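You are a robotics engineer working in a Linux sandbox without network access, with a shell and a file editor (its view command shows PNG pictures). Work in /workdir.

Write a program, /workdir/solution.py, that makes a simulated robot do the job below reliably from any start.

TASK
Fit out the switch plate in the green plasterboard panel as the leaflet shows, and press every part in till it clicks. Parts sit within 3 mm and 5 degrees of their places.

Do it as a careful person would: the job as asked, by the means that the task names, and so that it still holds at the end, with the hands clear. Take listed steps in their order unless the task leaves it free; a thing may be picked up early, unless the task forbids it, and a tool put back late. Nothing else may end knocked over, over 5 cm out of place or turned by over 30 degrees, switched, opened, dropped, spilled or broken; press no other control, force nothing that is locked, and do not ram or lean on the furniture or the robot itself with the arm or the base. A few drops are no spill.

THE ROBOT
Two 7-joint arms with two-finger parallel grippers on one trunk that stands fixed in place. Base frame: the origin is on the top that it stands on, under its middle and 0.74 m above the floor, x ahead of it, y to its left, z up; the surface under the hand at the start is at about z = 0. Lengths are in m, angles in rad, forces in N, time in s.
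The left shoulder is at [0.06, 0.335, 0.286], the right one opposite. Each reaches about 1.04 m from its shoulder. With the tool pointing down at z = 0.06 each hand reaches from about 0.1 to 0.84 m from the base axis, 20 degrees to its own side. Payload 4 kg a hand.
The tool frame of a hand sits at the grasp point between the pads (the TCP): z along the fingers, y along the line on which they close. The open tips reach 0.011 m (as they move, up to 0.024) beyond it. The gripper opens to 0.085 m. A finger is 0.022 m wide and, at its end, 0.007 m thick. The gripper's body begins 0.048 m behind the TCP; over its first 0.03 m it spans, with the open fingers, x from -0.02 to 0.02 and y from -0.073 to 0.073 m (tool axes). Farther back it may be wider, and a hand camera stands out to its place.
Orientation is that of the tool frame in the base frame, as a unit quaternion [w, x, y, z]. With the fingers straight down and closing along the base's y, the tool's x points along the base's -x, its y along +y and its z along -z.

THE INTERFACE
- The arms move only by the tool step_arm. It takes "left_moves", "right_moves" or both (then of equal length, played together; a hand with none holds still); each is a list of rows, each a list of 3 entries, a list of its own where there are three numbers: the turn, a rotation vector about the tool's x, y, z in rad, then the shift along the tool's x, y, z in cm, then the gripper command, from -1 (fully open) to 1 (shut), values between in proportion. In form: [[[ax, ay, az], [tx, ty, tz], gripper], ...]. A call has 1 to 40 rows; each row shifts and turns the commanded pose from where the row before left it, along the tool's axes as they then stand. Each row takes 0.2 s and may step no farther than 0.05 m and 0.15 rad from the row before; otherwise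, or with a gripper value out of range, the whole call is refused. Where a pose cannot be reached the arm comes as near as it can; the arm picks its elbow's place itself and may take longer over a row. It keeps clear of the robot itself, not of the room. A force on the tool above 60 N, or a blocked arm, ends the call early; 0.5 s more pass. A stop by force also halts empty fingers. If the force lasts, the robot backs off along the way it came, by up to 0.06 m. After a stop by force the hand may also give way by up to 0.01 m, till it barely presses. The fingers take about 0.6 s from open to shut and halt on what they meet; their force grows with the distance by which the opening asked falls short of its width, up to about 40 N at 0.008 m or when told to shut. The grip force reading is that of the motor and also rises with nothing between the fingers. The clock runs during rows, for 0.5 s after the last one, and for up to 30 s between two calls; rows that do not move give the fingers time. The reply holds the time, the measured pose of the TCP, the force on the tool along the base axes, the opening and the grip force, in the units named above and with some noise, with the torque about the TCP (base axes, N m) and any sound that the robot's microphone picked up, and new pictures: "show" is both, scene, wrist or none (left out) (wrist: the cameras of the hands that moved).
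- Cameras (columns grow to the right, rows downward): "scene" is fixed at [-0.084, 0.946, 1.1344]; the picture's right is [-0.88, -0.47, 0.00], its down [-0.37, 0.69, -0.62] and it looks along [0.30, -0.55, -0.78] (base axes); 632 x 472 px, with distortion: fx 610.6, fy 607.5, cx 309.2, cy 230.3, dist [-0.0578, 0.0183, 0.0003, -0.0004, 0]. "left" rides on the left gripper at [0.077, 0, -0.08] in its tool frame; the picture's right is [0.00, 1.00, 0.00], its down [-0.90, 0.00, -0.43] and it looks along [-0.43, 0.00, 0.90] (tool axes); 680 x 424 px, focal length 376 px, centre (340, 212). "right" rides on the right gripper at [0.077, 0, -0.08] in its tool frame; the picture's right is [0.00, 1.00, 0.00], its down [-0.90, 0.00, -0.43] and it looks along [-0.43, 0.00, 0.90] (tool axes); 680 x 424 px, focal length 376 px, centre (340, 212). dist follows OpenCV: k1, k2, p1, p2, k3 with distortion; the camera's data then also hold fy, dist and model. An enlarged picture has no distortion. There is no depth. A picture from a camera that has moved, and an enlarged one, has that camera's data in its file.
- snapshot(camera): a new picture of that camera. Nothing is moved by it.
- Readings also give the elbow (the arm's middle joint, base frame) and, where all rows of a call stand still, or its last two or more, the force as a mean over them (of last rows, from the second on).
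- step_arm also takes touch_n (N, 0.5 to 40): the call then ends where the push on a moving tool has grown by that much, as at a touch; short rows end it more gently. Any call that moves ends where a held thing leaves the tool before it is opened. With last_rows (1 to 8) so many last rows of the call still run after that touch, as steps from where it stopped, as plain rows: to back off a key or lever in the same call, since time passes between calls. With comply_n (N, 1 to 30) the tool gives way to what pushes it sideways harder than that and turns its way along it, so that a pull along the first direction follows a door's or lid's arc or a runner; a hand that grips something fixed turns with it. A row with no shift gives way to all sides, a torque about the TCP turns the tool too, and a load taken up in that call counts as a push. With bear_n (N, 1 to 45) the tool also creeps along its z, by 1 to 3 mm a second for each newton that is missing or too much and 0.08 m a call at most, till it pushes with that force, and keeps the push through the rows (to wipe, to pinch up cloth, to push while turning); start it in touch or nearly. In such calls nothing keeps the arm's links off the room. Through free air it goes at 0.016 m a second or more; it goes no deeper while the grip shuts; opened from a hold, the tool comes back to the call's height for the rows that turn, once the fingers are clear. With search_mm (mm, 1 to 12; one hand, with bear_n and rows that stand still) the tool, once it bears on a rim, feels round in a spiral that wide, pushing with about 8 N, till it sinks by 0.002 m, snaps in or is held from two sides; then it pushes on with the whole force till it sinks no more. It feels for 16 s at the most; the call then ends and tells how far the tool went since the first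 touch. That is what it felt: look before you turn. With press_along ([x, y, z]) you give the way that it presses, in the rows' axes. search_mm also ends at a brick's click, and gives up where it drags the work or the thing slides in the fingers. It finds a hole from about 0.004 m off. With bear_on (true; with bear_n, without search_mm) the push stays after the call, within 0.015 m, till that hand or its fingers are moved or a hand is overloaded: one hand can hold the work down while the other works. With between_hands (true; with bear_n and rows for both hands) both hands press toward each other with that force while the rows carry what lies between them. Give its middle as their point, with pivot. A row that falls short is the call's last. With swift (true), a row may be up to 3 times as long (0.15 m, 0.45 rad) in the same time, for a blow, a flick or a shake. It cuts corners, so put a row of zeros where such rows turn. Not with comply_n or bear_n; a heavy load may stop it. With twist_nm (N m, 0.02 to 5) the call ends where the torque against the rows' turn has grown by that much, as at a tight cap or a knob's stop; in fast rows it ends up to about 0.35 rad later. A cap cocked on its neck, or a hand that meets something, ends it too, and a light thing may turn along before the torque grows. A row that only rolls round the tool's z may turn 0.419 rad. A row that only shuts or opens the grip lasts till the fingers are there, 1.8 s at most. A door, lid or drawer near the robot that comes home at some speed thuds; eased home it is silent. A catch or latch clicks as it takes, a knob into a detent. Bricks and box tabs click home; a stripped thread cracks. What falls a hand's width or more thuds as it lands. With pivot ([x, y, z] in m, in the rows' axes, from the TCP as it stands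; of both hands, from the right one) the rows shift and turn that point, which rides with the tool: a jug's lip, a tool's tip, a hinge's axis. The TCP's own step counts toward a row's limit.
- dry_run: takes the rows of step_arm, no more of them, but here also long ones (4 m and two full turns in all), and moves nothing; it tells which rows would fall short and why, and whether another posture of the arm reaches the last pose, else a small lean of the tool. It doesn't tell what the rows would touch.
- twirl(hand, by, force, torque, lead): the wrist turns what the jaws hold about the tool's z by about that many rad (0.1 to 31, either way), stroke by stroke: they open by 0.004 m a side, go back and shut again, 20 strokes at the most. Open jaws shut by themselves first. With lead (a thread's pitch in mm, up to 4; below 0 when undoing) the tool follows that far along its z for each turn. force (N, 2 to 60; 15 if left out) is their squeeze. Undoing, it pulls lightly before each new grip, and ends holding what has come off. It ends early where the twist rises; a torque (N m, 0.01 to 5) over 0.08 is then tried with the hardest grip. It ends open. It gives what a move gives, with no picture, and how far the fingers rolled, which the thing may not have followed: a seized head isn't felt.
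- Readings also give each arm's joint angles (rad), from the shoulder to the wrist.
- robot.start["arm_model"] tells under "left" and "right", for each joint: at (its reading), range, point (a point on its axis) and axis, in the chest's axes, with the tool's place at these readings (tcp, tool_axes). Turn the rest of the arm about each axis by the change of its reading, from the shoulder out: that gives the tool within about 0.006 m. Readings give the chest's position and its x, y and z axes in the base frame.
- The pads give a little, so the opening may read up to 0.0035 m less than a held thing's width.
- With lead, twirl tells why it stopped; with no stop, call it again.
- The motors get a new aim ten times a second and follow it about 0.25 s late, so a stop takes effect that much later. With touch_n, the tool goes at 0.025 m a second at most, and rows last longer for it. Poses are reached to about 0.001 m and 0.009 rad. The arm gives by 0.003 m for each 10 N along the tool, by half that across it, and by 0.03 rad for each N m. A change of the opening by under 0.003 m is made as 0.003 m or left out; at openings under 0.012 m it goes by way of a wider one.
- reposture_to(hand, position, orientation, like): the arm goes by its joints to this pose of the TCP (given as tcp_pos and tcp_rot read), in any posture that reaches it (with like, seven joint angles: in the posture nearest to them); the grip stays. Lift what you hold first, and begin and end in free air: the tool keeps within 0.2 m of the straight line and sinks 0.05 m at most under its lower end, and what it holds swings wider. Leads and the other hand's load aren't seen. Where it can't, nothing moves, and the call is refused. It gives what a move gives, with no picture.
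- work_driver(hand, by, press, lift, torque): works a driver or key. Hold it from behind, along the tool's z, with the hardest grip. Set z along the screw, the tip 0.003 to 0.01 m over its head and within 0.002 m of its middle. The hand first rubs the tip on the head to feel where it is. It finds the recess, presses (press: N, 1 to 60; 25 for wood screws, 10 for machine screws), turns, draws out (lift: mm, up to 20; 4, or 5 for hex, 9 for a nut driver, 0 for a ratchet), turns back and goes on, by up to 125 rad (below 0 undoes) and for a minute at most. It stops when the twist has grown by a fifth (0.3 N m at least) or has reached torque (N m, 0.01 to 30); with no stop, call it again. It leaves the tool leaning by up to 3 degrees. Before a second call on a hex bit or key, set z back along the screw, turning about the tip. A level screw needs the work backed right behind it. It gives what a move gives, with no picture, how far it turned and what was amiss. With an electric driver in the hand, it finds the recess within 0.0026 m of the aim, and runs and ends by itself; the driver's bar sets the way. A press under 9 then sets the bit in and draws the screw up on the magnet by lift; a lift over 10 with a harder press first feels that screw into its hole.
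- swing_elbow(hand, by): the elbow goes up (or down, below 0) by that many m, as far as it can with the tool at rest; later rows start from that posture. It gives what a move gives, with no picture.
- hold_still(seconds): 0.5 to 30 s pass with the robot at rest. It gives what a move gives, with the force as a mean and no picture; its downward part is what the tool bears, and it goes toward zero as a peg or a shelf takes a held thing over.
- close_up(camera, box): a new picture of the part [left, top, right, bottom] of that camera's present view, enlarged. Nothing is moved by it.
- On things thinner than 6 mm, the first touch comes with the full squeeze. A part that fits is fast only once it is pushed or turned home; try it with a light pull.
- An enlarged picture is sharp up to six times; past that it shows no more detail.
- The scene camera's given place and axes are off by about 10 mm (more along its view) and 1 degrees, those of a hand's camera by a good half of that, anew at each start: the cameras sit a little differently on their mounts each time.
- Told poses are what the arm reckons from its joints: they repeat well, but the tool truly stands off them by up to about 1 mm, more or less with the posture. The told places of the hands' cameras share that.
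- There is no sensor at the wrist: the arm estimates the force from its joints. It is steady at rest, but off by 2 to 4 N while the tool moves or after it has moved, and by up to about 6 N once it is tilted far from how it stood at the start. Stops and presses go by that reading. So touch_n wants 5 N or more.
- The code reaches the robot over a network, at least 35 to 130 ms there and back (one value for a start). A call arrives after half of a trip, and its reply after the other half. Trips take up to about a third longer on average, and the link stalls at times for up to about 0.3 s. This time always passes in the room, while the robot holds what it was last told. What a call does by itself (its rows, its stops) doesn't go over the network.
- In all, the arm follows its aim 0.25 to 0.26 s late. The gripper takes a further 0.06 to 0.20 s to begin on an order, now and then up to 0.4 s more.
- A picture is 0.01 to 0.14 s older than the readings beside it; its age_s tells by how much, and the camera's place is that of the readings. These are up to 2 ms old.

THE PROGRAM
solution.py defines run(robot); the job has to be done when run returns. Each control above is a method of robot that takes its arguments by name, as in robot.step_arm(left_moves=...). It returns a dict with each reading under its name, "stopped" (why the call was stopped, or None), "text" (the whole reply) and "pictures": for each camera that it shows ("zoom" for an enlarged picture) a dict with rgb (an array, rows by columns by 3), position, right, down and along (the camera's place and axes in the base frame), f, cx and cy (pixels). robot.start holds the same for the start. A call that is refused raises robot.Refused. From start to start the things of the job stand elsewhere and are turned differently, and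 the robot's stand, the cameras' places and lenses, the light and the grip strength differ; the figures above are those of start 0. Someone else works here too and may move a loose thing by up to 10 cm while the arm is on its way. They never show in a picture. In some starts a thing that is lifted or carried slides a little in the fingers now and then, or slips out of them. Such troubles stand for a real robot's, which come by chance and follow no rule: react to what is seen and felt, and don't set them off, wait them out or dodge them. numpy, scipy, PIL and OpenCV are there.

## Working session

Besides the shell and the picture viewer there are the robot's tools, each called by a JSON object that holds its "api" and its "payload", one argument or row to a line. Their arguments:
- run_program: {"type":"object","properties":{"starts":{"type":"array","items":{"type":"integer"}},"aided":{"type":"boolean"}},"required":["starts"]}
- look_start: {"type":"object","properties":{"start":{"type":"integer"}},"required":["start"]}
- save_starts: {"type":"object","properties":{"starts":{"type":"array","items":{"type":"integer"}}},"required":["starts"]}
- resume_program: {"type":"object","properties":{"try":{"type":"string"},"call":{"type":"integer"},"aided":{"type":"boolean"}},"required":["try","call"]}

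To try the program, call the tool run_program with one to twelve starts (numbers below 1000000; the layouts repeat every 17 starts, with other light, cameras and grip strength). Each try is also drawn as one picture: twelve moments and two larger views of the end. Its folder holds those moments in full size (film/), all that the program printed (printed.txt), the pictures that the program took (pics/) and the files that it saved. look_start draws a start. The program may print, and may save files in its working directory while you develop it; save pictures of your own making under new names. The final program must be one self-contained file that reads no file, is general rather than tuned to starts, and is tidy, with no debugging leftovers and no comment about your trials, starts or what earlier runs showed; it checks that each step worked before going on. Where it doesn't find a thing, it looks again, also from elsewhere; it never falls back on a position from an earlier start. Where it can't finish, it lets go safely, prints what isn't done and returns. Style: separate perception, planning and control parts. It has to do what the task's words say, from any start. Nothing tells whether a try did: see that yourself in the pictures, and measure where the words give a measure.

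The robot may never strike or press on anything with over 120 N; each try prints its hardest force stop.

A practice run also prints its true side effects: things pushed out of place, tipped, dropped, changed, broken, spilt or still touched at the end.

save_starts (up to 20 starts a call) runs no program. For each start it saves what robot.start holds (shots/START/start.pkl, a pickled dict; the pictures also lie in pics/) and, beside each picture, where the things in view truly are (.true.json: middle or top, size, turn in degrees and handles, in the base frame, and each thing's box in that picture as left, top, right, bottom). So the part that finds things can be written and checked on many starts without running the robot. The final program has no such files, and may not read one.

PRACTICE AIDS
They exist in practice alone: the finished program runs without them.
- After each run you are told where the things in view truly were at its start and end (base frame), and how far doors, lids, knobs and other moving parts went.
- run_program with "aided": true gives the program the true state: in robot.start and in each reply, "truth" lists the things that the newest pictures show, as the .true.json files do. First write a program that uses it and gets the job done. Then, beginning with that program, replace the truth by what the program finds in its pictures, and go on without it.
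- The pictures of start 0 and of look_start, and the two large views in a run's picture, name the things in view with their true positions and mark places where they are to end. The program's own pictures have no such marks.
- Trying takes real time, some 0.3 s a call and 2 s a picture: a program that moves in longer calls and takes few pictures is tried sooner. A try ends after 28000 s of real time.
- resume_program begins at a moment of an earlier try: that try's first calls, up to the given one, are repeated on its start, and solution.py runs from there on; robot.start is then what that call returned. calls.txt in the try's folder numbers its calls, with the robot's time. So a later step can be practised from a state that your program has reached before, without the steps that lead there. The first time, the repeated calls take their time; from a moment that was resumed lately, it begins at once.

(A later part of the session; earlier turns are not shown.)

View /workdir/v/a.jpg

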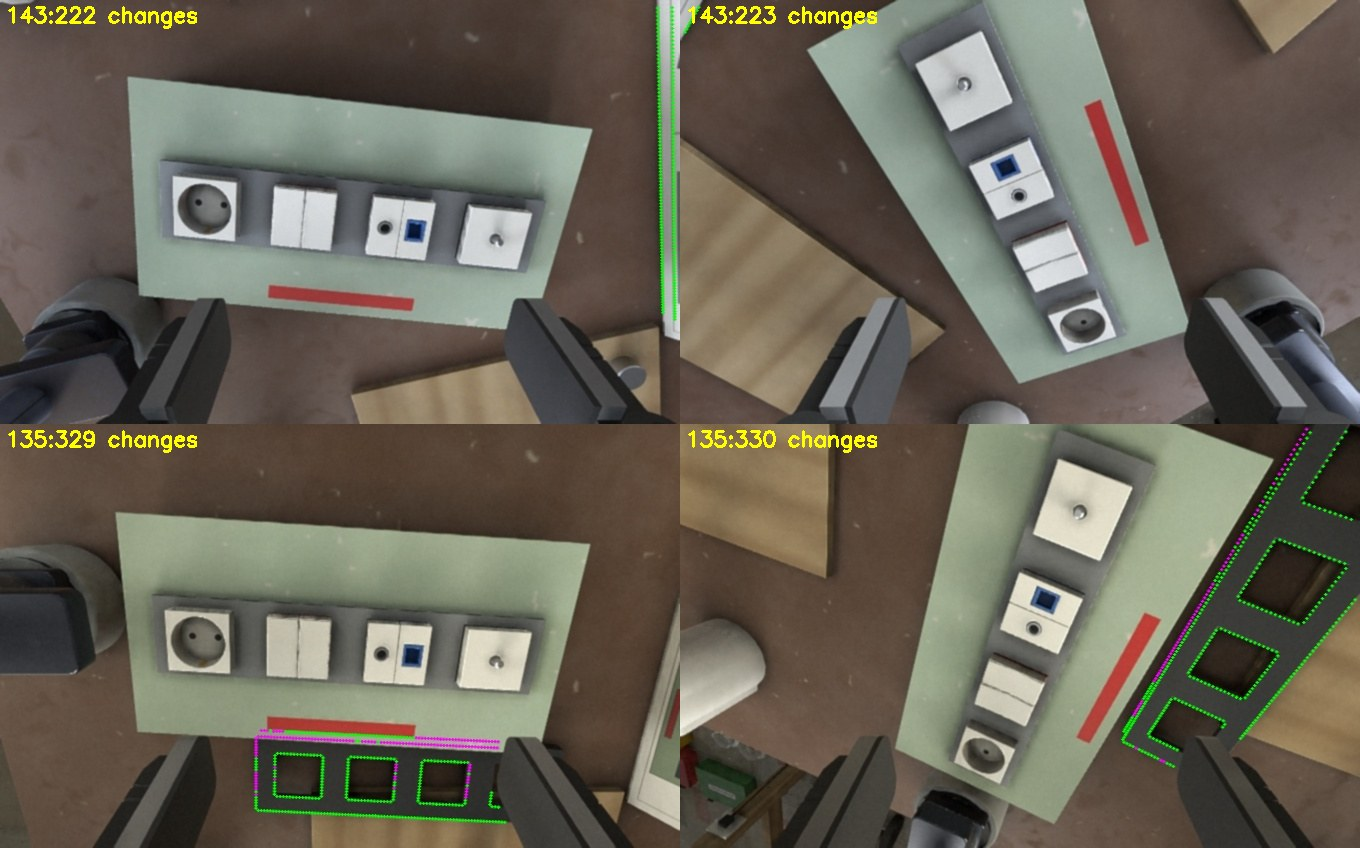

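```bash
cd /workdir && wc -l src/*.py && cat build.py && cat src/f_looking.py
```

```text
   110 src/a_geometry.py
   282 src/b_shapes.py
   210 src/c1_edges.py
   124 src/c2_colours.py
   230 src/c3_search.py
   150 src/d1_kinematics.py
   410 src/d2_grasps.py
    65 src/dev.py
   183 src/e_control.py
   179 src/f_looking.py
   290 src/g_job.py
  2233 total
import sys,glob,os
# build.py OUT [dev] [extra files...]
out=sys.argv[1]; rest=sys.argv[2:]
parts=sorted(f for f in glob.glob('/workdir/src/*.py') if not f.endswith('dev.py'))
text=''.join(open(f).read() for f in parts)
if 'dev' in rest:
    text+=open('/workdir/src/dev.py').read(); rest.remove('dev')
for f in rest: text+='\n'+open(f).read()
open(out,'w').write(text)


# ======================================================================================
# Control: looking round
# ======================================================================================

SURVEY_POINTS = ((0.27, 0.20), (0.52, 0.20), (0.54, 0.44), (0.27, 0.44))
FURTHER_POINTS = ((0.19, 0.05),)
PANEL_SEARCH_POINTS = ((0.35, 0.0), (0.35, 0.15), (0.35, -0.15), (0.25, 0.0), (0.48, 0.0))
CALIBRATION_VIEWS = ((-2.4, 0.45, 0.30), (-1.4, 0.1, 0.26), (-0.4, 0.45, 0.34), (0.5, 0.1, 0.26), (1.5, 0.45, 0.30),
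                     (2.2, 0.1, 0.28))      # heading from the arm's own, lean and distance


class Workcell:
    """Both arms, and the scene as their cameras have shown it."""

    def __init__(self, robot):
        self.sounds = []
        self.arms = {1: Arm(robot, "left", self.sounds), -1: Arm(robot, "right", self.sounds)}
        self.scene = Scene()
        self.active = self.arms[1]
        self.record = None      # arm, panel pose and views of the plate with nothing loose on it
        self.surveys = 0

    def park(self, arm):
        place = shift(0.30, 0.58 * arm.side, 0.27) @ turn("z", 0.8 * arm.side) @ FINGERS_DOWN
        if apart(arm.aim, place)[0] > 0.02:
            arm.travel(place, self.scene.obstacles())
            arm.reposture(place)

    def use(self, side):
        """The arm of that side, once the other is out of its way."""
        self.park(self.arms[-side])
        self.active = self.arms[side]
        return self.active

    def look_at(self, arm, point, distance, size=None, earlier=(), slant=0.0):
        """A view of a point, from another direction than the earlier views."""
        obstacles = self.scene.obstacles()
        arm.width = FULL_OPENING
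        for further in (0.0, 0.05, 0.10):
            poses = plan_views(arm, point, distance + further, obstacles, [view.origin for view in earlier], slant)
            if len(poses):
                arm.travel(next((T for T in poses[:40:4] if arm.path_to(T, obstacles) is not None), poses[0]), obstacles)
                return arm.picture(point, size)
        raise Setback(f"the {arm.name} camera cannot be brought over {np.round(point, 2)}")

    def look_round(self, arm, point, distance, size=None, count=2, slant=0.4):
        views = []
        for _ in range(count):
            views.append(self.look_at(arm, point, distance, size, views, slant))
        return views

    def search_panel(self, arm):
        """Look for the panel from above, from one place after another."""
        scene = self.scene
        last_seen = [] if scene.panel is None else [scene.panel[:2, 3]]
        scene.panel = None
        for x, y in (*last_seen, *PANEL_SEARCH_POINTS):
            view = self.look_at(arm, np.array([x, y, PANEL_TOP]), 0.36)
            if not arm.eye.calibrated:
                arm.eye.cast = colour_cast([view])
            if (T := find_panel(view)) is not None:
                scene.panel = shift(*T[:2, 3], PANEL_TOP) @ turn("z", yaw_of(T))
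                return
        raise Setback("the panel is not to be seen")

    def calibrate_camera(self, arm):
        """Find how the arm's camera sits on its mount, from views round the panel."""
        self.search_panel(arm)
        middle, views, panels = self.scene.panel[:3, 3], [], []
        ahead = np.arctan2(*(middle - shoulder_of(arm.side))[1::-1])
        for heading, lean, distance in CALIBRATION_VIEWS:
            T = aimed(turn("z", ahead + heading * arm.side) @ FINGERS_DOWN @ turn("y", lean), middle, distance)
            if reach_margin(arm.side, T) > 0.1 and clearance(arm.body(), T[None], self.scene.obstacles())[0] > 0.015:
                arm.travel(T, self.scene.obstacles())
                view = arm.picture()
                if (panel := find_panel(view)) is not None:
                    views.append(view)
                    panels.append(panel)
        if len(views) < 4:
            raise Setback(f"too few views of the panel for the {arm.name} camera")
        self.scene.panel, misfits = calibrate(arm.eye, views, panels)
        log("calibrated", arm.name, arm.eye.mount_error, np.round(misfits, 1), show(self.scene.panel))
        if misfits.max() > 8:
            arm.eye.mount_error = np.zeros(6)
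            raise Setback("the panel moved while it was being measured")
        arm.eye.calibrated = True

    def view_plate(self, arm):
        return self.look_round(arm, self.scene.panel[:3, 3], 0.29, slant=0.35)

    def survey(self):
        """Find the panel and the furniture afresh, and every loose part that is not where it was last seen."""
        scene, views = self.scene, {}
        aside = 0.04 * np.array([np.sin(2.4 * self.surveys), np.sin(1.3 * self.surveys), 0.0])
        for side in (-1, 1):
            arm = self.use(side)
            if not arm.eye.calibrated:
                self.calibrate_camera(arm)
            TAG[0] = "survey"
            points = SURVEY_POINTS + FURTHER_POINTS * (self.surveys > 0)
            views[side] = [self.look_at(arm, np.array([x, y * side, 0.0]) + aside, 0.38) for x, y in points]
            if not self.surveys:
                arm.eye.cast = colour_cast(views[side])
        self.search_panel(arm)
        every, hiders = views[1] + views[-1], solids_at(scene.plate(), scene.panel)
        scene.leaflet = find_leaflet(every, hiders)
        log("leaflet", show(scene.leaflet))
        scene.boards = [find_board(views[side], side, hiders) for side in views]
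        self.record = self.record or (arm, scene.panel, self.view_plate(arm))
        self.surveys += 1
        self.find_parts(every, hiders + [SHAPES["leaflet"].boxes.at(scene.leaflet).corners()[0], *ROBOT_FEET.corners()])

    def find_parts(self, views, hiders):
        """Bring the list of loose parts up to date from views of the whole table."""
        scene = self.scene
        charts = {colours: overhead(views, colours, BOARD_TOP, hiders) for colours in (PALE, *PART_COLOURS.values())}
        scene.loose = [part for part in scene.loose if part.kind not in FRAMES and still_there(part.kind, part.pose, views, hiders)]
        taken = ~scene.open_table()
        for kind in FRAMES[::-1]:
            if kind in scene.missing():
                score, T = find_frame(kind, views, PALE, {BOARD_TOP: np.where(taken, 0, charts[PALE])})
                log("frame", kind, score, show(T))
                if score > 0.33:
                    scene.loose.append(Part(kind, T))
                    taken |= cv2.dilate(footprint(SHAPES[kind], T, MAP_SIZE, MAP_LOW), np.ones((5, 5))) > 0
        spots = [(share, colours, point) for share in (0.7, 0.45) for colours, chart in charts.items()
                 for point in find_spots(np.where(taken, 0, chart), share, 0.018)]
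        spots.sort(key=lambda spot: (scene.off_work(spot[2]) > 0.08, -spot[0], spot[2][1] < 0, spot[2][0]))
        scene.unknown = [point for share, _, point in spots if share > 0.5 and scene.off_work(point) < 0.08]
        for _, colours, point in spots[:40]:
            kinds = [kind for kind in SMALL_PARTS if colours_of(kind) == colours and kind in scene.to_fit()]
            if set(kinds) & set(scene.missing()) and not scene.explains(point):
                with contextlib.suppress(Setback):
                    self.identify_spot(self.use(1 if point[1] > 0 else -1), point, kinds, 2 + (self.surveys > 1))
        scene.unknown = [point for point in scene.unknown if not scene.explains(point)]
        log("surveyed; missing", scene.missing(), "unknown", np.array(scene.unknown))

    def identify_spot(self, arm, point, kinds, count):
        """Look at an unknown thing from so many sides and, if it is one of the kinds, add it to the loose parts."""
        TAG[0] = "spot"
        views, surroundings = self.look_round(arm, point, 0.23, 0.12, count), self.scene.surroundings()
        readings = identify(guess_poses(kinds, point, views, surroundings), views, surroundings)
        log("spot", point, views[0].number, [(kind, round(score), show(T)) for kind, (score, T) in readings.items()][:1], [(kind, round(score)) for kind, (score, T) in readings.items()][1:2])
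        if readings:
            self.scene.add_part(readings)

    def search_plate(self, kind):
        """Look for a part on the panel, by what has changed there since the last step was done."""
        scene = self.scene
        recorder, panel_then, earlier = self.record
        arm = self.use(recorder.side)
        self.search_panel(arm)
        TAG[0] = "changes"
        views = []
        for view in earlier:
            arm.travel(scene.panel @ inv(panel_then) @ view.tool, scene.obstacles())
            views.append(with_changes(arm.picture(), scene.panel, view, panel_then, PALE * (kind in FRAMES)))
        if kind in FRAMES:
            charts = {height: overhead(views, ("changed",), height) for height in (0.02, 0.04, 0.06, 0.08)}
            score, T = find_frame(kind, views, ("changed",), charts, rolls=(0.0, -0.7, 0.7))
            log("frame on plate", views[0].number, score, show(T))
            if score > 0.38:
                scene.loose.append(Part(kind, T))
            return
        for point in changed_spots(views, scene.panel):
            if kind in scene.missing():
                self.identify_spot(arm, point, [kind], 3)

    def search(self, kind):
        """Make sure that the place of a part of this kind is known."""
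        if self.record and kind in self.scene.missing():
            with contextlib.suppress(Setback):
                self.search_plate(kind)
        if self.scene.panel is None or kind in self.scene.missing():
            self.survey()
        if not self.scene.parts(kind):
            raise Setback(f"the {kind} is not to be seen")
```

```bash
cd /workdir && cat src/d2_grasps.py
```

```text
# ======================================================================================
# Planning: the scene, grasps and places to set a part down
# ======================================================================================

TABLE = Boxes.spanning(-200, 900, -800, 800, -50, 0)
TABLE_BEYOND_LEAFLET, TABLE_HALF_WIDTH = 0.205, 0.60
ROBOT_FEET = Boxes.spanning((-70, 55, -55, 55, 0, 900), (14, 106, 289, 381, 0, 340), (14, 106, -381, -289, 0, 340))
UNKNOWN_THING = Boxes.spanning(-28, 28, -28, 28, -14, 45)
FRAME_HOLDS = {"support frame": Boxes.spanning(-12.8, 12.8, -45, 45, -9, 0),
               "front frame": Boxes.spanning(-45, 45, -40, 40, -13, 0)}
PRESS_OPENINGS = {"socket": 36 * MM, "aerial module": 16 * MM, "data module": 20 * MM, "dimmer": 14 * MM,
                  "round-hole cover": 16 * MM, "square-hole cover": 20 * MM, "dimmer cover": 16 * MM}


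def rest_height(kind):
    """How high over its seat a part may stand, well placed but not yet pressed."""
    return (16.5 if kind in NARROW_MODULES else 4.2 if kind in SUNK_MODULES else 2.8) * MM


class Part:
    def __init__(self, kind, T, grip_width=None):
        self.kind, self.pose, self.grip_width = kind, T, grip_width
        self.readings = {}      # evidence and pose for each kind that it may be
        self.times_moved, self.misplaced = 0, False

    @property
    def shape(self):
        return SHAPES[self.kind]

    def middle(self):
        return apply(self.pose, self.shape.middle)

    def boxes(self):
        return self.shape.boxes.at(self.pose)


class Scene:
    """Where everything was last seen, and how many of the leaflet's steps are done."""

    def __init__(self):
        self.panel = self.leaflet = None
        self.boards, self.loose, self.unknown, self.failed_transfers = [], [], [], []
        self.steps, self.steps_done = list(STEPS), 0

    def plate(self):
        return plate_shape(tuple(self.steps[:self.steps_done]))

    def seat(self):
        return self.panel @ shift(*self.steps[self.steps_done][1])

    def try_twin_seat(self):
        """A rocker latches on one of the two switches only; while both are free, aim for the other."""
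        k = self.steps_done
        if self.to_fit()[:2] == ["rocker", "rocker"]:
            self.steps[k], self.steps[k + 1] = self.steps[k + 1], self.steps[k]

    def room_beside_seat(self):
        """A small shift away from the cover that shares the window, to get down past its edge."""
        kind, (x, _, z) = self.steps[self.steps_done]
        sides = [np.sign(x - seat[0]) for _, seat in self.steps[:self.steps_done] if abs(seat[0] - x) < 0.025 and seat[2] == z]
        return shift(1.5 * MM * sum(sides) * (kind not in NARROW_MODULES))

    def on_seat(self, part):
        """Whether a part stands on the next seat, ready to be pressed."""
        local = inv(self.seat()) @ part.pose
        askew = 0.0 if part.shape.round else np.abs(wrap(yaw_of(local @ symmetries(part.kind)))).min()
        tight = 0.02 if part.kind in FRAMES else 0.1
        return (np.hypot(*local[:2, 3]) < 2 * MM and local[2, 3] < rest_height(part.kind) + 2.5 * MM
                and tilt_of(local) < 0.12 and askew < tight)

    def to_fit(self):
        return [kind for kind, _ in self.steps[self.steps_done:]]

    def parts(self, kind):
        return [part for part in self.loose if part.kind == kind]

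    def missing(self):
        """The kinds of the parts still to fit whose places are not known."""
        return list(collections.Counter(self.to_fit()) - collections.Counter(part.kind for part in self.loose))

    def add_part(self, readings):
        """Take in a newly seen part. Look-alikes get the kinds that suit the evidence and the leaflet's counts best."""
        kind = next(iter(readings))
        new = Part(kind, readings[kind][1])
        new.readings = {other: entry for other, entry in readings.items() if entry[0] > 0.7 * readings[kind][0] or other == kind}
        parts, wanted = self.loose + [new], self.to_fit()
        table = np.array([[1000 + part.readings[k][0] if k in part.readings else 2000.0 * (k == part.kind) for k in wanted] for part in parts])
        self.loose = []
        for row, column in zip(*linear_sum_assignment(table, maximize=True)):
            part, kind = parts[row], wanted[column]
            if table[row, column]:
                if kind != part.kind:
                    part.kind, part.pose = kind, part.readings[kind][1]
                self.loose.append(part)

    def explains(self, point):
        """Whether a known part lies at this place."""
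        probe = Boxes.spanning(-1, 1, -1, 1, -14, 30)
        return any(clearance(probe, shift(*point)[None], part.boxes())[0] < 3 * MM for part in self.loose)

    def off_work(self, point):
        """How far a place is from the boards and the panel."""
        areas = [(T, BOARD_HALF) for T in self.boards] + [(self.panel, SHAPES["panel"].boxes.halves[0, :2])]
        return min(np.linalg.norm(np.maximum(np.abs(apply(inv(T), point)[:2]) - half, 0)) for T, half in areas)

    def table_margin(self, points):
        """How far places lie inside the table's front and side edges."""
        x, y, _ = np.moveaxis(apply(inv(self.leaflet), points), -1, 0)
        return np.minimum(TABLE_BEYOND_LEAFLET - x, TABLE_HALF_WIDTH - np.abs(y))

    def open_table(self):
        """The map cells at which a part can be looked for: those on the table and not behind the leaflet."""
        points = cell_points(np.argwhere(np.ones(MAP_SIZE)), 0.0)
        x, y, _ = apply(inv(self.leaflet), points).T
        return ((self.table_margin(points) > 0.015) & ((x < 0.01) | (np.abs(y) > 0.215))).reshape(MAP_SIZE)

    def ground(self):
        """The surfaces on which things lie."""
        return sum((SHAPES["board"].boxes.at(T) for T in self.boards), TABLE + PANEL_BLOCKS.at(self.panel))

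    def part_boxes(self, without=None):
        """The fitted parts and the loose ones."""
        fitted = sum((SHAPES[kind].boxes.at(self.panel @ shift(*seat)) for kind, seat in self.steps[:self.steps_done]), Boxes())
        return sum((part.boxes() for part in self.loose if part is not without), fitted)

    def things(self, without=None):
        """Everything on the ground that a hand has to keep clear of."""
        boxes = ROBOT_FEET + SHAPES["leaflet"].boxes.at(self.leaflet) + self.part_boxes(without)
        return sum((UNKNOWN_THING.at(shift(*point)) for point in self.unknown), boxes)

    def surroundings(self, without=None):
        parts = self.part_boxes(without)
        return Surroundings(parts + PANEL_BLOCKS.at(self.panel), parts + self.ground(), self.plate(), self.panel, self.seat())

    def obstacles(self):
        if self.panel is None or self.leaflet is None:
            return ROBOT_FEET + Boxes.spanning((0, 900, -800, 800, -50, 95), (570, 900, -330, 330, 0, 290))
        return self.ground() + self.things()


def symmetries(kind):
    count = 12 if SHAPES[kind].round else 4 if kind == "dimmer cover" else 2
    return turn("z", np.arange(count) * 2 * np.pi / count)


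class Grasps:
    """Ways to hold a part: tool poses in the part's frame, with widths, room to open, and costs."""

    def __init__(self, poses, widths, rooms, costs):
        self.poses, self.widths, self.rooms, self.costs = poses, widths, rooms, costs

    def __getitem__(self, index):
        return Grasps(self.poses[index], self.widths[index], self.rooms[index], self.costs[index])

    @property
    def openings(self):
        return np.minimum(self.widths + 2 * self.rooms, FULL_OPENING)


def lack(value, wanted):
    return np.maximum(1 - value / wanted, 0)


@functools.cache
def grasps_on(kind):
    """All grasps on two opposite faces of the part that give the pads enough to hold."""
    shape, found = SHAPES[kind], []
    holds = FRAME_HOLDS.get(kind, shape.boxes)
    for (box, half), across in itertools.product(zip(holds.poses, holds.halves), (0, 1)):
        width, along = 2 * half[across], half[1 - across]
        if not 0.012 < width < 0.082 or half[2] < 3 * MM or (shape.round and across == 0):
            continue
        angle, flip, side, depth = grid(np.radians(np.arange(-180, 180, 10)), (0, np.pi), np.arange(-6, 7, 3) * MM,
                                        np.r_[-4.5:4:1.0, 4.5:13:2.0] * MM)
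        tips = turn("z", (1 - across) * np.pi / 2) @ FINGERS_DOWN @ turn("y", angle) @ shift(side, 0, depth) @ turn("z", flip)
        face = np.zeros((121, 3))
        face[:, 1 - across], face[:, 2] = grid(np.linspace(-1, 1, 11) * min(along, 4 * MM if shape.round else 1) * 10 / 11,
                                               np.linspace(-1, 1, 11) * half[2] * 10 / 11)
        on_pad = apply(inv(tips), face)
        covered = np.clip((FINGER_WIDTH / 2 - np.abs(on_pad[..., 0])) / (2 * MM) + 0.5, 0, 1) * np.clip(0.5 - on_pad[..., 2] / MM, 0, 1)
        area = covered.mean(1) * np.ptp(face[:, 1 - across]) * np.ptp(face[:, 2]) * 1.21 / MM ** 2
        bite = (-on_pad[..., 2] * (covered > 0.5)).max(1) / MM
        poses = box @ tips @ shift(z=-tip_reach(width))
        free = clearance(hand_boxes(width + 1.2 * MM), poses, shape.boxes, 2 * MM) > 0.5 * MM
        off_middle = np.abs(apply(inv(poses), shape.middle)[:, 0]) / MM
        costs = (3 * lack(area, 50) + 1.5 * lack(area, 130) + 1.2 * lack(bite, 9) + 1.0 * lack(bite, 18)
                 + 0.03 * off_middle + 0.02 * np.abs(side) / MM)
        costs += 0.5 * (width < 2 * holds.halves[:, across].max() - MM and not shape.round)
        good = free & (area > 22) & (bite > 3.2)
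        for room, extra in ((5 * MM, 0.0), (2.5 * MM, 0.5)):
            found.append((poses[good], np.full(good.sum(), width), np.full(good.sum(), room), costs[good] + extra))
    return Grasps(*map(np.concatenate, zip(*found)))


def rough_grasps(part):
    """Grasps from above on whatever the fingers meet, for a part that lies too badly for a grasp on its faces."""
    shape, T = part.shape, part.pose
    leans = np.concatenate([turn("y", [0.0, -0.4, 0.4]), turn("x", [-0.3, 0.3])])
    lying = T[:3, np.abs(T[2, :3]).argmin()]
    heading, lean, side, bite = grid(np.arctan2(lying[1], lying[0]) + np.arange(24) * np.pi / 12, np.arange(len(leans)),
                                     np.arange(-12, 13, 4) * MM, np.array([5, 7.5, 10, 14, 19]) * MM)
    tips = inv(T) @ shift(*part.middle()) @ turn("z", heading) @ FINGERS_DOWN @ leans[lean] @ shift(side)
    x, y, z = np.moveaxis(apply(inv(tips), shape.points[::2]), -1, 0)
    between = np.abs(x) < FINGER_WIDTH / 2
    depth = np.where(between, z, 1).min(1) + bite
    between &= z < depth[:, None]
    low, high = np.where(between, y, 1).min(1), np.where(between, y, -1).max(1)
    widths = np.ceil((high - low) / (3 * MM)) * 3 * MM
    pinched = [np.where(between & (np.abs(y - end[:, None]) < 1.5 * MM), x, np.nan) for end in (low, high)]
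    good = (widths > 8 * MM) & (widths < 0.078)
    first, second = (np.array([np.nanmin(xs[good], 1), np.nanmax(xs[good], 1)]) for xs in pinched)
    askew = np.maximum(np.maximum(first[0] - second[1], second[0] - first[1]), 0) / widths[good]
    tips = (tips @ shift(0, (low + high) / 2, depth))[good]
    poses = tips @ shift(z=-np.interp(widths[good], OPENINGS, TIP_REACH))
    costs = 4 * askew + 2 * lack(bite[good], 19 * MM) + 80 * np.abs(side[good]) + 0.5 * (lean[good] > 0)
    return Grasps(poses, widths[good], np.full(len(costs), 3 * MM), costs)


def lean_of(T):
    return np.pi - tilt_of(T)


def posture_costs(side, tools):
    """What speaks against each tool pose for the arm; infinite where it is out of reach."""
    margin = np.minimum(reach_margin(side, tools), reach_margin(side, raised(tools @ shift(z=-0.04), 0.02)) + 0.03)
    margin = np.minimum(margin, posture(side, raised(tools, 0.09))[..., 3] - ELBOW_RANGE[0])
    costs = 4 * np.maximum(0.35 - margin, 0) + 1.2 * lean_of(tools) ** 2
    return np.where((margin > 0.08) & (lean_of(tools) < 1.2), costs, np.inf)


def room_costs(tools, grasps, ground, things, wanted=6 * MM):
    """What speaks against each tool pose for want of room; infinite where the hand would touch something."""
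    costs = np.full(len(tools), np.inf)
    sizes = np.c_[grasps.widths, grasps.openings]
    for size in np.unique(sizes, axis=0):
        hand, index = hand_boxes(*size), np.flatnonzero((sizes == size).all(1))
        floor = clearance(hand, tools[index], ground, 2 * MM)
        index, floor = index[floor > 0.8 * MM], floor[floor > 0.8 * MM]
        gap = np.minimum(*(clearance(hand, T, things, wanted) for T in (tools[index], tools[index] @ shift(z=-0.02))))
        body = clearance(HAND_BODY, tools[index], ground + things, 0.015)
        cost = 2 * (1 - gap / wanted) ** 2 + 0.8 * (1 - floor / (2 * MM)) + 2 * (1 - body / 0.015)
        costs[index] = np.where((gap > 0.15 * wanted) & (body > 4 * MM), cost, np.inf)
    return costs


def best_copies(side, T, kind, grasps, ground, things, wanted=6 * MM):
    """For each grasp, its least cost on a part at T, and the look-alike pose of the part that gives it."""
    copies = T @ symmetries(kind)
    which, copy_index = grid(np.arange(len(grasps.costs)), np.arange(len(copies)))
    tools = copies[copy_index] @ grasps.poses[which]
    costs = posture_costs(side, tools) + 0.1 * np.abs(posture(side, tools)[:, 6])
    near = np.isfinite(costs)
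    costs[near] += room_costs(tools[near], grasps[which[near]], ground, things, wanted)
    costs = costs.reshape(-1, len(copies))
    return costs.min(1), copies[costs.argmin(1)]


class Transfer:
    """One pick and place: the part's pose when taken, the grasp, and the part's pose when put down."""

    def __init__(self, cost, side, source, grasp, goal, purpose):
        self.cost, self.side, self.source, self.grasp, self.goal = cost, side, source, grasp, goal
        self.purpose = purpose      # "seat", "turn" or "free"


def pick_costs(scene, part, side, grasps):
    """What speaks against taking a loose part by each grasp, and the look-alike pose of the part for it."""
    costs, sources = best_copies(side, part.pose, part.kind, grasps, scene.ground(), scene.things(part))
    for failed in scene.failed_transfers:
        distance, angle = apart(sources @ grasps.poses, failed.source @ failed.grasp.poses)
        costs += 2.0 * (distance < 0.004) * (angle < 0.15) + 1.0 * (distance < 0.015) * (angle < 0.5)
    return costs + grasps.costs, sources


def seat_costs(scene, side):
    """The grasps that let an arm put the next part on its seat, with their costs and seat poses."""
    kind = scene.to_fit()[0]
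    grasps = grasps_on(kind)
    grasps = grasps[(lean_of(grasps.poses) < 0.4) & (grasps.rooms < 3 * MM)]
    short = (9.0 if kind in NARROW_MODULES else 3.0 if kind in SUNK_MODULES else 0.0) * MM
    parts_off = copy.copy(scene)
    parts_off.loose = [part for part in scene.loose if part.kind != kind]
    costs, goals = best_copies(side, raised(scene.seat(), short), kind, grasps, scene.ground(), parts_off.things(), 2.5 * MM)
    good = np.isfinite(costs)
    return grasps[good], (costs + 6 * lean_of(grasps.poses))[good], raised(goals[good], -short)


def plan_fitting(scene, part, side):
    """The best transfer of a part straight onto its seat by one arm, or None."""
    grasps, costs, goals = seat_costs(scene, side)
    plans = []
    for room, extra in ((5 * MM, 0.0), (2.5 * MM, 0.5)) if len(costs) else ():
        grasps = Grasps(grasps.poses, grasps.widths, np.full(len(costs), room), grasps.costs)
        picks, sources = pick_costs(scene, part, side, grasps)
        total = costs + picks + extra
        k = total.argmin()
        plans.append(Transfer(total[k], side, sources[k], grasps[k], goals[k], "seat"))
    return min((plan for plan in plans if np.isfinite(plan.cost)), key=lambda plan: plan.cost, default=None)


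def free_spots(scene, part, sides, count=10):
    """Level places with room for the part, which the arms reach with ease; the nearest first."""
    x, y = grid(np.arange(0.16, 0.57, 0.015), np.arange(-0.48, 0.49, 0.015))
    spots, radius = shift(x, y, 0 * x), np.hypot(*part.shape.corners.T[:2]).max() if part.kind in FRAMES else part.shape.radius
    level = np.ones(len(x), bool)
    for board in scene.boards:
        outside = (np.abs(apply(inv(board), spots[:, :3, 3])[:, :2]) - BOARD_HALF).max(1)
        spots[outside < 0, 2, 3] = BOARD_TOP
        level &= (outside < -min(radius, 0.05)) | (outside > min(radius, 0.05) + 0.01)
    size = min(radius, 0.05) / MM
    room = clearance(Boxes.spanning(-size, size, -size, size, 2, 60), spots, scene.things(part) + SHAPES["panel"].boxes.at(scene.panel), 0.05)
    ease = np.min([reach_margin(side, raised(spots, 0.05) @ turn("z", np.arctan2(y - 0.335 * side, x - 0.06)) @ FINGERS_DOWN)
                   for side in sides], axis=0)
    costs = 2 * np.linalg.norm(spots[:, :3, 3] - part.middle(), axis=1) + 30 * (0.05 - room) + 4 * np.maximum(0.5 - ease, 0)
    costs += 3 * lack(scene.table_margin(spots[:, :3, 3]), 0.26)
    costs[~level | (room < 0.012) | (ease < 0.2)] = np.inf
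    chosen = []
    while len(chosen) < count and np.isfinite(costs.min()):
        k = costs.argmin()
        chosen.append((costs[k], spots[k]))
        costs[np.hypot(x - x[k], y - y[k]) < 0.05] = np.inf
    return chosen


def resting_pose(shape, T):
    """The part turned as at T, with its middle over the origin and its foot at z = 0."""
    return shift(*-apply(T, shape.middle)[:2], -apply(T, shape.corners)[:, 2].min()) @ T


def raising_costs(scene, part, side, goals):
    """What speaks against taking the part aslant, to turn it up, from each of these poses."""
    toward = goals[:, :3, 0 if goals[0, 2, 2] < -0.7 else 2]
    heading = turn("z", np.arctan2(toward[:, 1], toward[:, 0]))
    slant = pose(p=apply(goals, part.shape.middle)) @ heading @ turn("y", np.pi / 4) @ FINGERS_DOWN @ shift(z=-0.025)
    tools = np.stack([slant, slant @ turn("z", np.pi)])
    costs = posture_costs(side, tools)
    near = np.isfinite(costs)
    costs[near] += 3 * lack(clearance(hand_boxes(0.06), tools[near], scene.things(part) + PANEL_BLOCKS.at(scene.panel), 0.015), 0.015)
    return costs.min(0)


def plan_setting_down(scene, part, side, fitting_side, tilt):
    """The best transfer that leaves a part in a free place: upright (tilt 0), on its side, or as it lies (tilt None)."""
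    rest = resting_pose(part.shape, part.pose if tilt is None else turn("y", tilt))
    grasps, spots = rough_grasps(part) if tilt is None else grasps_on(part.kind), free_spots(scene, part, {side, fitting_side})
    grasps = grasps[lean_of(rest @ grasps.poses) < 1.2]
    grasps = grasps[np.isfinite(room_costs(rest @ grasps.poses, grasps, TABLE, Boxes()))]
    if not spots or not len(grasps.costs):
        return None
    ground, things = scene.ground(), scene.things(part)
    spot_costs, places = map(np.array, zip(*spots))
    goals = (places[:, None] @ turn("z", np.arange(24) * np.pi / 12) @ rest).reshape(-1, 4, 4)
    goal_costs = np.repeat(spot_costs, 24) + (raising_costs(scene, part, fitting_side, goals) if tilt_of(rest) > 0.7 else 0)
    goal_costs[clearance(part.shape.boxes, raised(goals, 4 * MM), ground + things, MM) < -2 * MM] = np.inf

    picks, sources = pick_costs(scene, part, side, grasps)
    order = np.argsort(picks + 1.2 * lean_of(rest @ grasps.poses) ** 2)
    _, first = np.unique(np.round(grasps.poses[order, :3, :3], 2).reshape(-1, 9) + 0.0, axis=0, return_index=True)
    which, goal = grid(order[np.sort(first)][:24], np.arange(len(goals)))
    tools = goals[goal] @ grasps.poses[which]
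    wrist_travel = np.abs(posture(side, tools) - posture(side, sources[which] @ grasps.poses[which]))[:, 4:].sum(1)
    costs = picks[which] + goal_costs[goal] + posture_costs(side, tools) + 0.15 * wrist_travel
    best = np.argsort(costs)[:1500]
    total = costs[best] + room_costs(tools[best], grasps[which[best]], ground, things)
    k = best[total.argmin()]
    transfer = Transfer(total.min(), side, sources[which[k]], grasps[which[k]], goals[goal[k]], "free" if tilt is None else "turn")
    return transfer if np.isfinite(transfer.cost) else None


def plan_next_move(scene, part):
    """The transfer that brings a part onto its seat, or best nearer to it; None if there is none."""
    own = 1 if part.middle()[1] > 0 else -1
    failures = collections.Counter(failed.side for failed in scene.failed_transfers)
    handicap = {side: 1.5 * (side != own) + 2.0 * max(failures[side] - 1, 0) for side in (own, -own)}
    options, fitting = [], {}
    for side in handicap:
        grasps, costs, _ = seat_costs(scene, side)
        fitting[side] = np.min(costs + grasps.costs, initial=20.0) + handicap[side]
        if plan := plan_fitting(scene, part, side):
            options.append((plan.cost + handicap[side], plan))
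    fitter = min(fitting, key=fitting.get)
    upright, on_side = tilt_of(part.pose) < 0.7, abs(part.pose[2, 0]) > 0.85
    raising = (4.0 if np.ptp(part.shape.corners[:, 2]) > 0.03 else 6.0) + on_side * (4 * part.times_moved - 1)
    ways = [(0.0, 0.7 + 3 * part.times_moved * upright), *[(np.pi / 2, raising), (-np.pi / 2, raising)] * (not upright), (None, 14.0)]
    for (tilt, further), side in itertools.product(ways, handicap):
        least = fitting[fitter] + further + handicap[side]
        if all(cost > least + 1 for cost, _ in options) and (plan := plan_setting_down(scene, part, side, fitter, tilt)):
            options.append((least + plan.cost, plan))
    return min(options, key=lambda option: option[0], default=(0, None))[1]


def hover_height(shape, seat, obstacles):
    """The least height over its seat at which a part is well clear of everything."""
    heights = np.arange(0.004, 0.08, 0.002)
    return heights[np.argmax(clearance(shape.boxes, raised(seat, heights), obstacles) > 6 * MM)]


def plan_press(scene, active_side, active_pose):
    """The arm that is to press the next part, and its tool pose on the part, in the seat's frame."""
    kind = scene.to_fit()[0]
    opening = PRESS_OPENINGS.get(kind, 0.0)
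    tools = shift(z=np.arange(-0.001, 0.04, 0.0001) + tip_reach(opening)) @ FINGERS_DOWN
    contacts = symmetries(kind) @ tools[np.argmax(clearance(finger_boxes(opening), tools, SHAPES[kind].boxes) > 0)]
    tools = scene.seat() @ contacts
    costs = np.array([np.maximum(0.2 - reach_margin(side, raised(tools, 0.035)), 0.2 - reach_margin(side, tools)).clip(0) * 20
                      + (0.3 * apart(tools, active_pose)[1] if side == active_side else 1.5) for side in (1, -1)])
    arm, k = np.unravel_index(costs.argmin(), costs.shape)
    return (1, -1)[arm], contacts[k]
```

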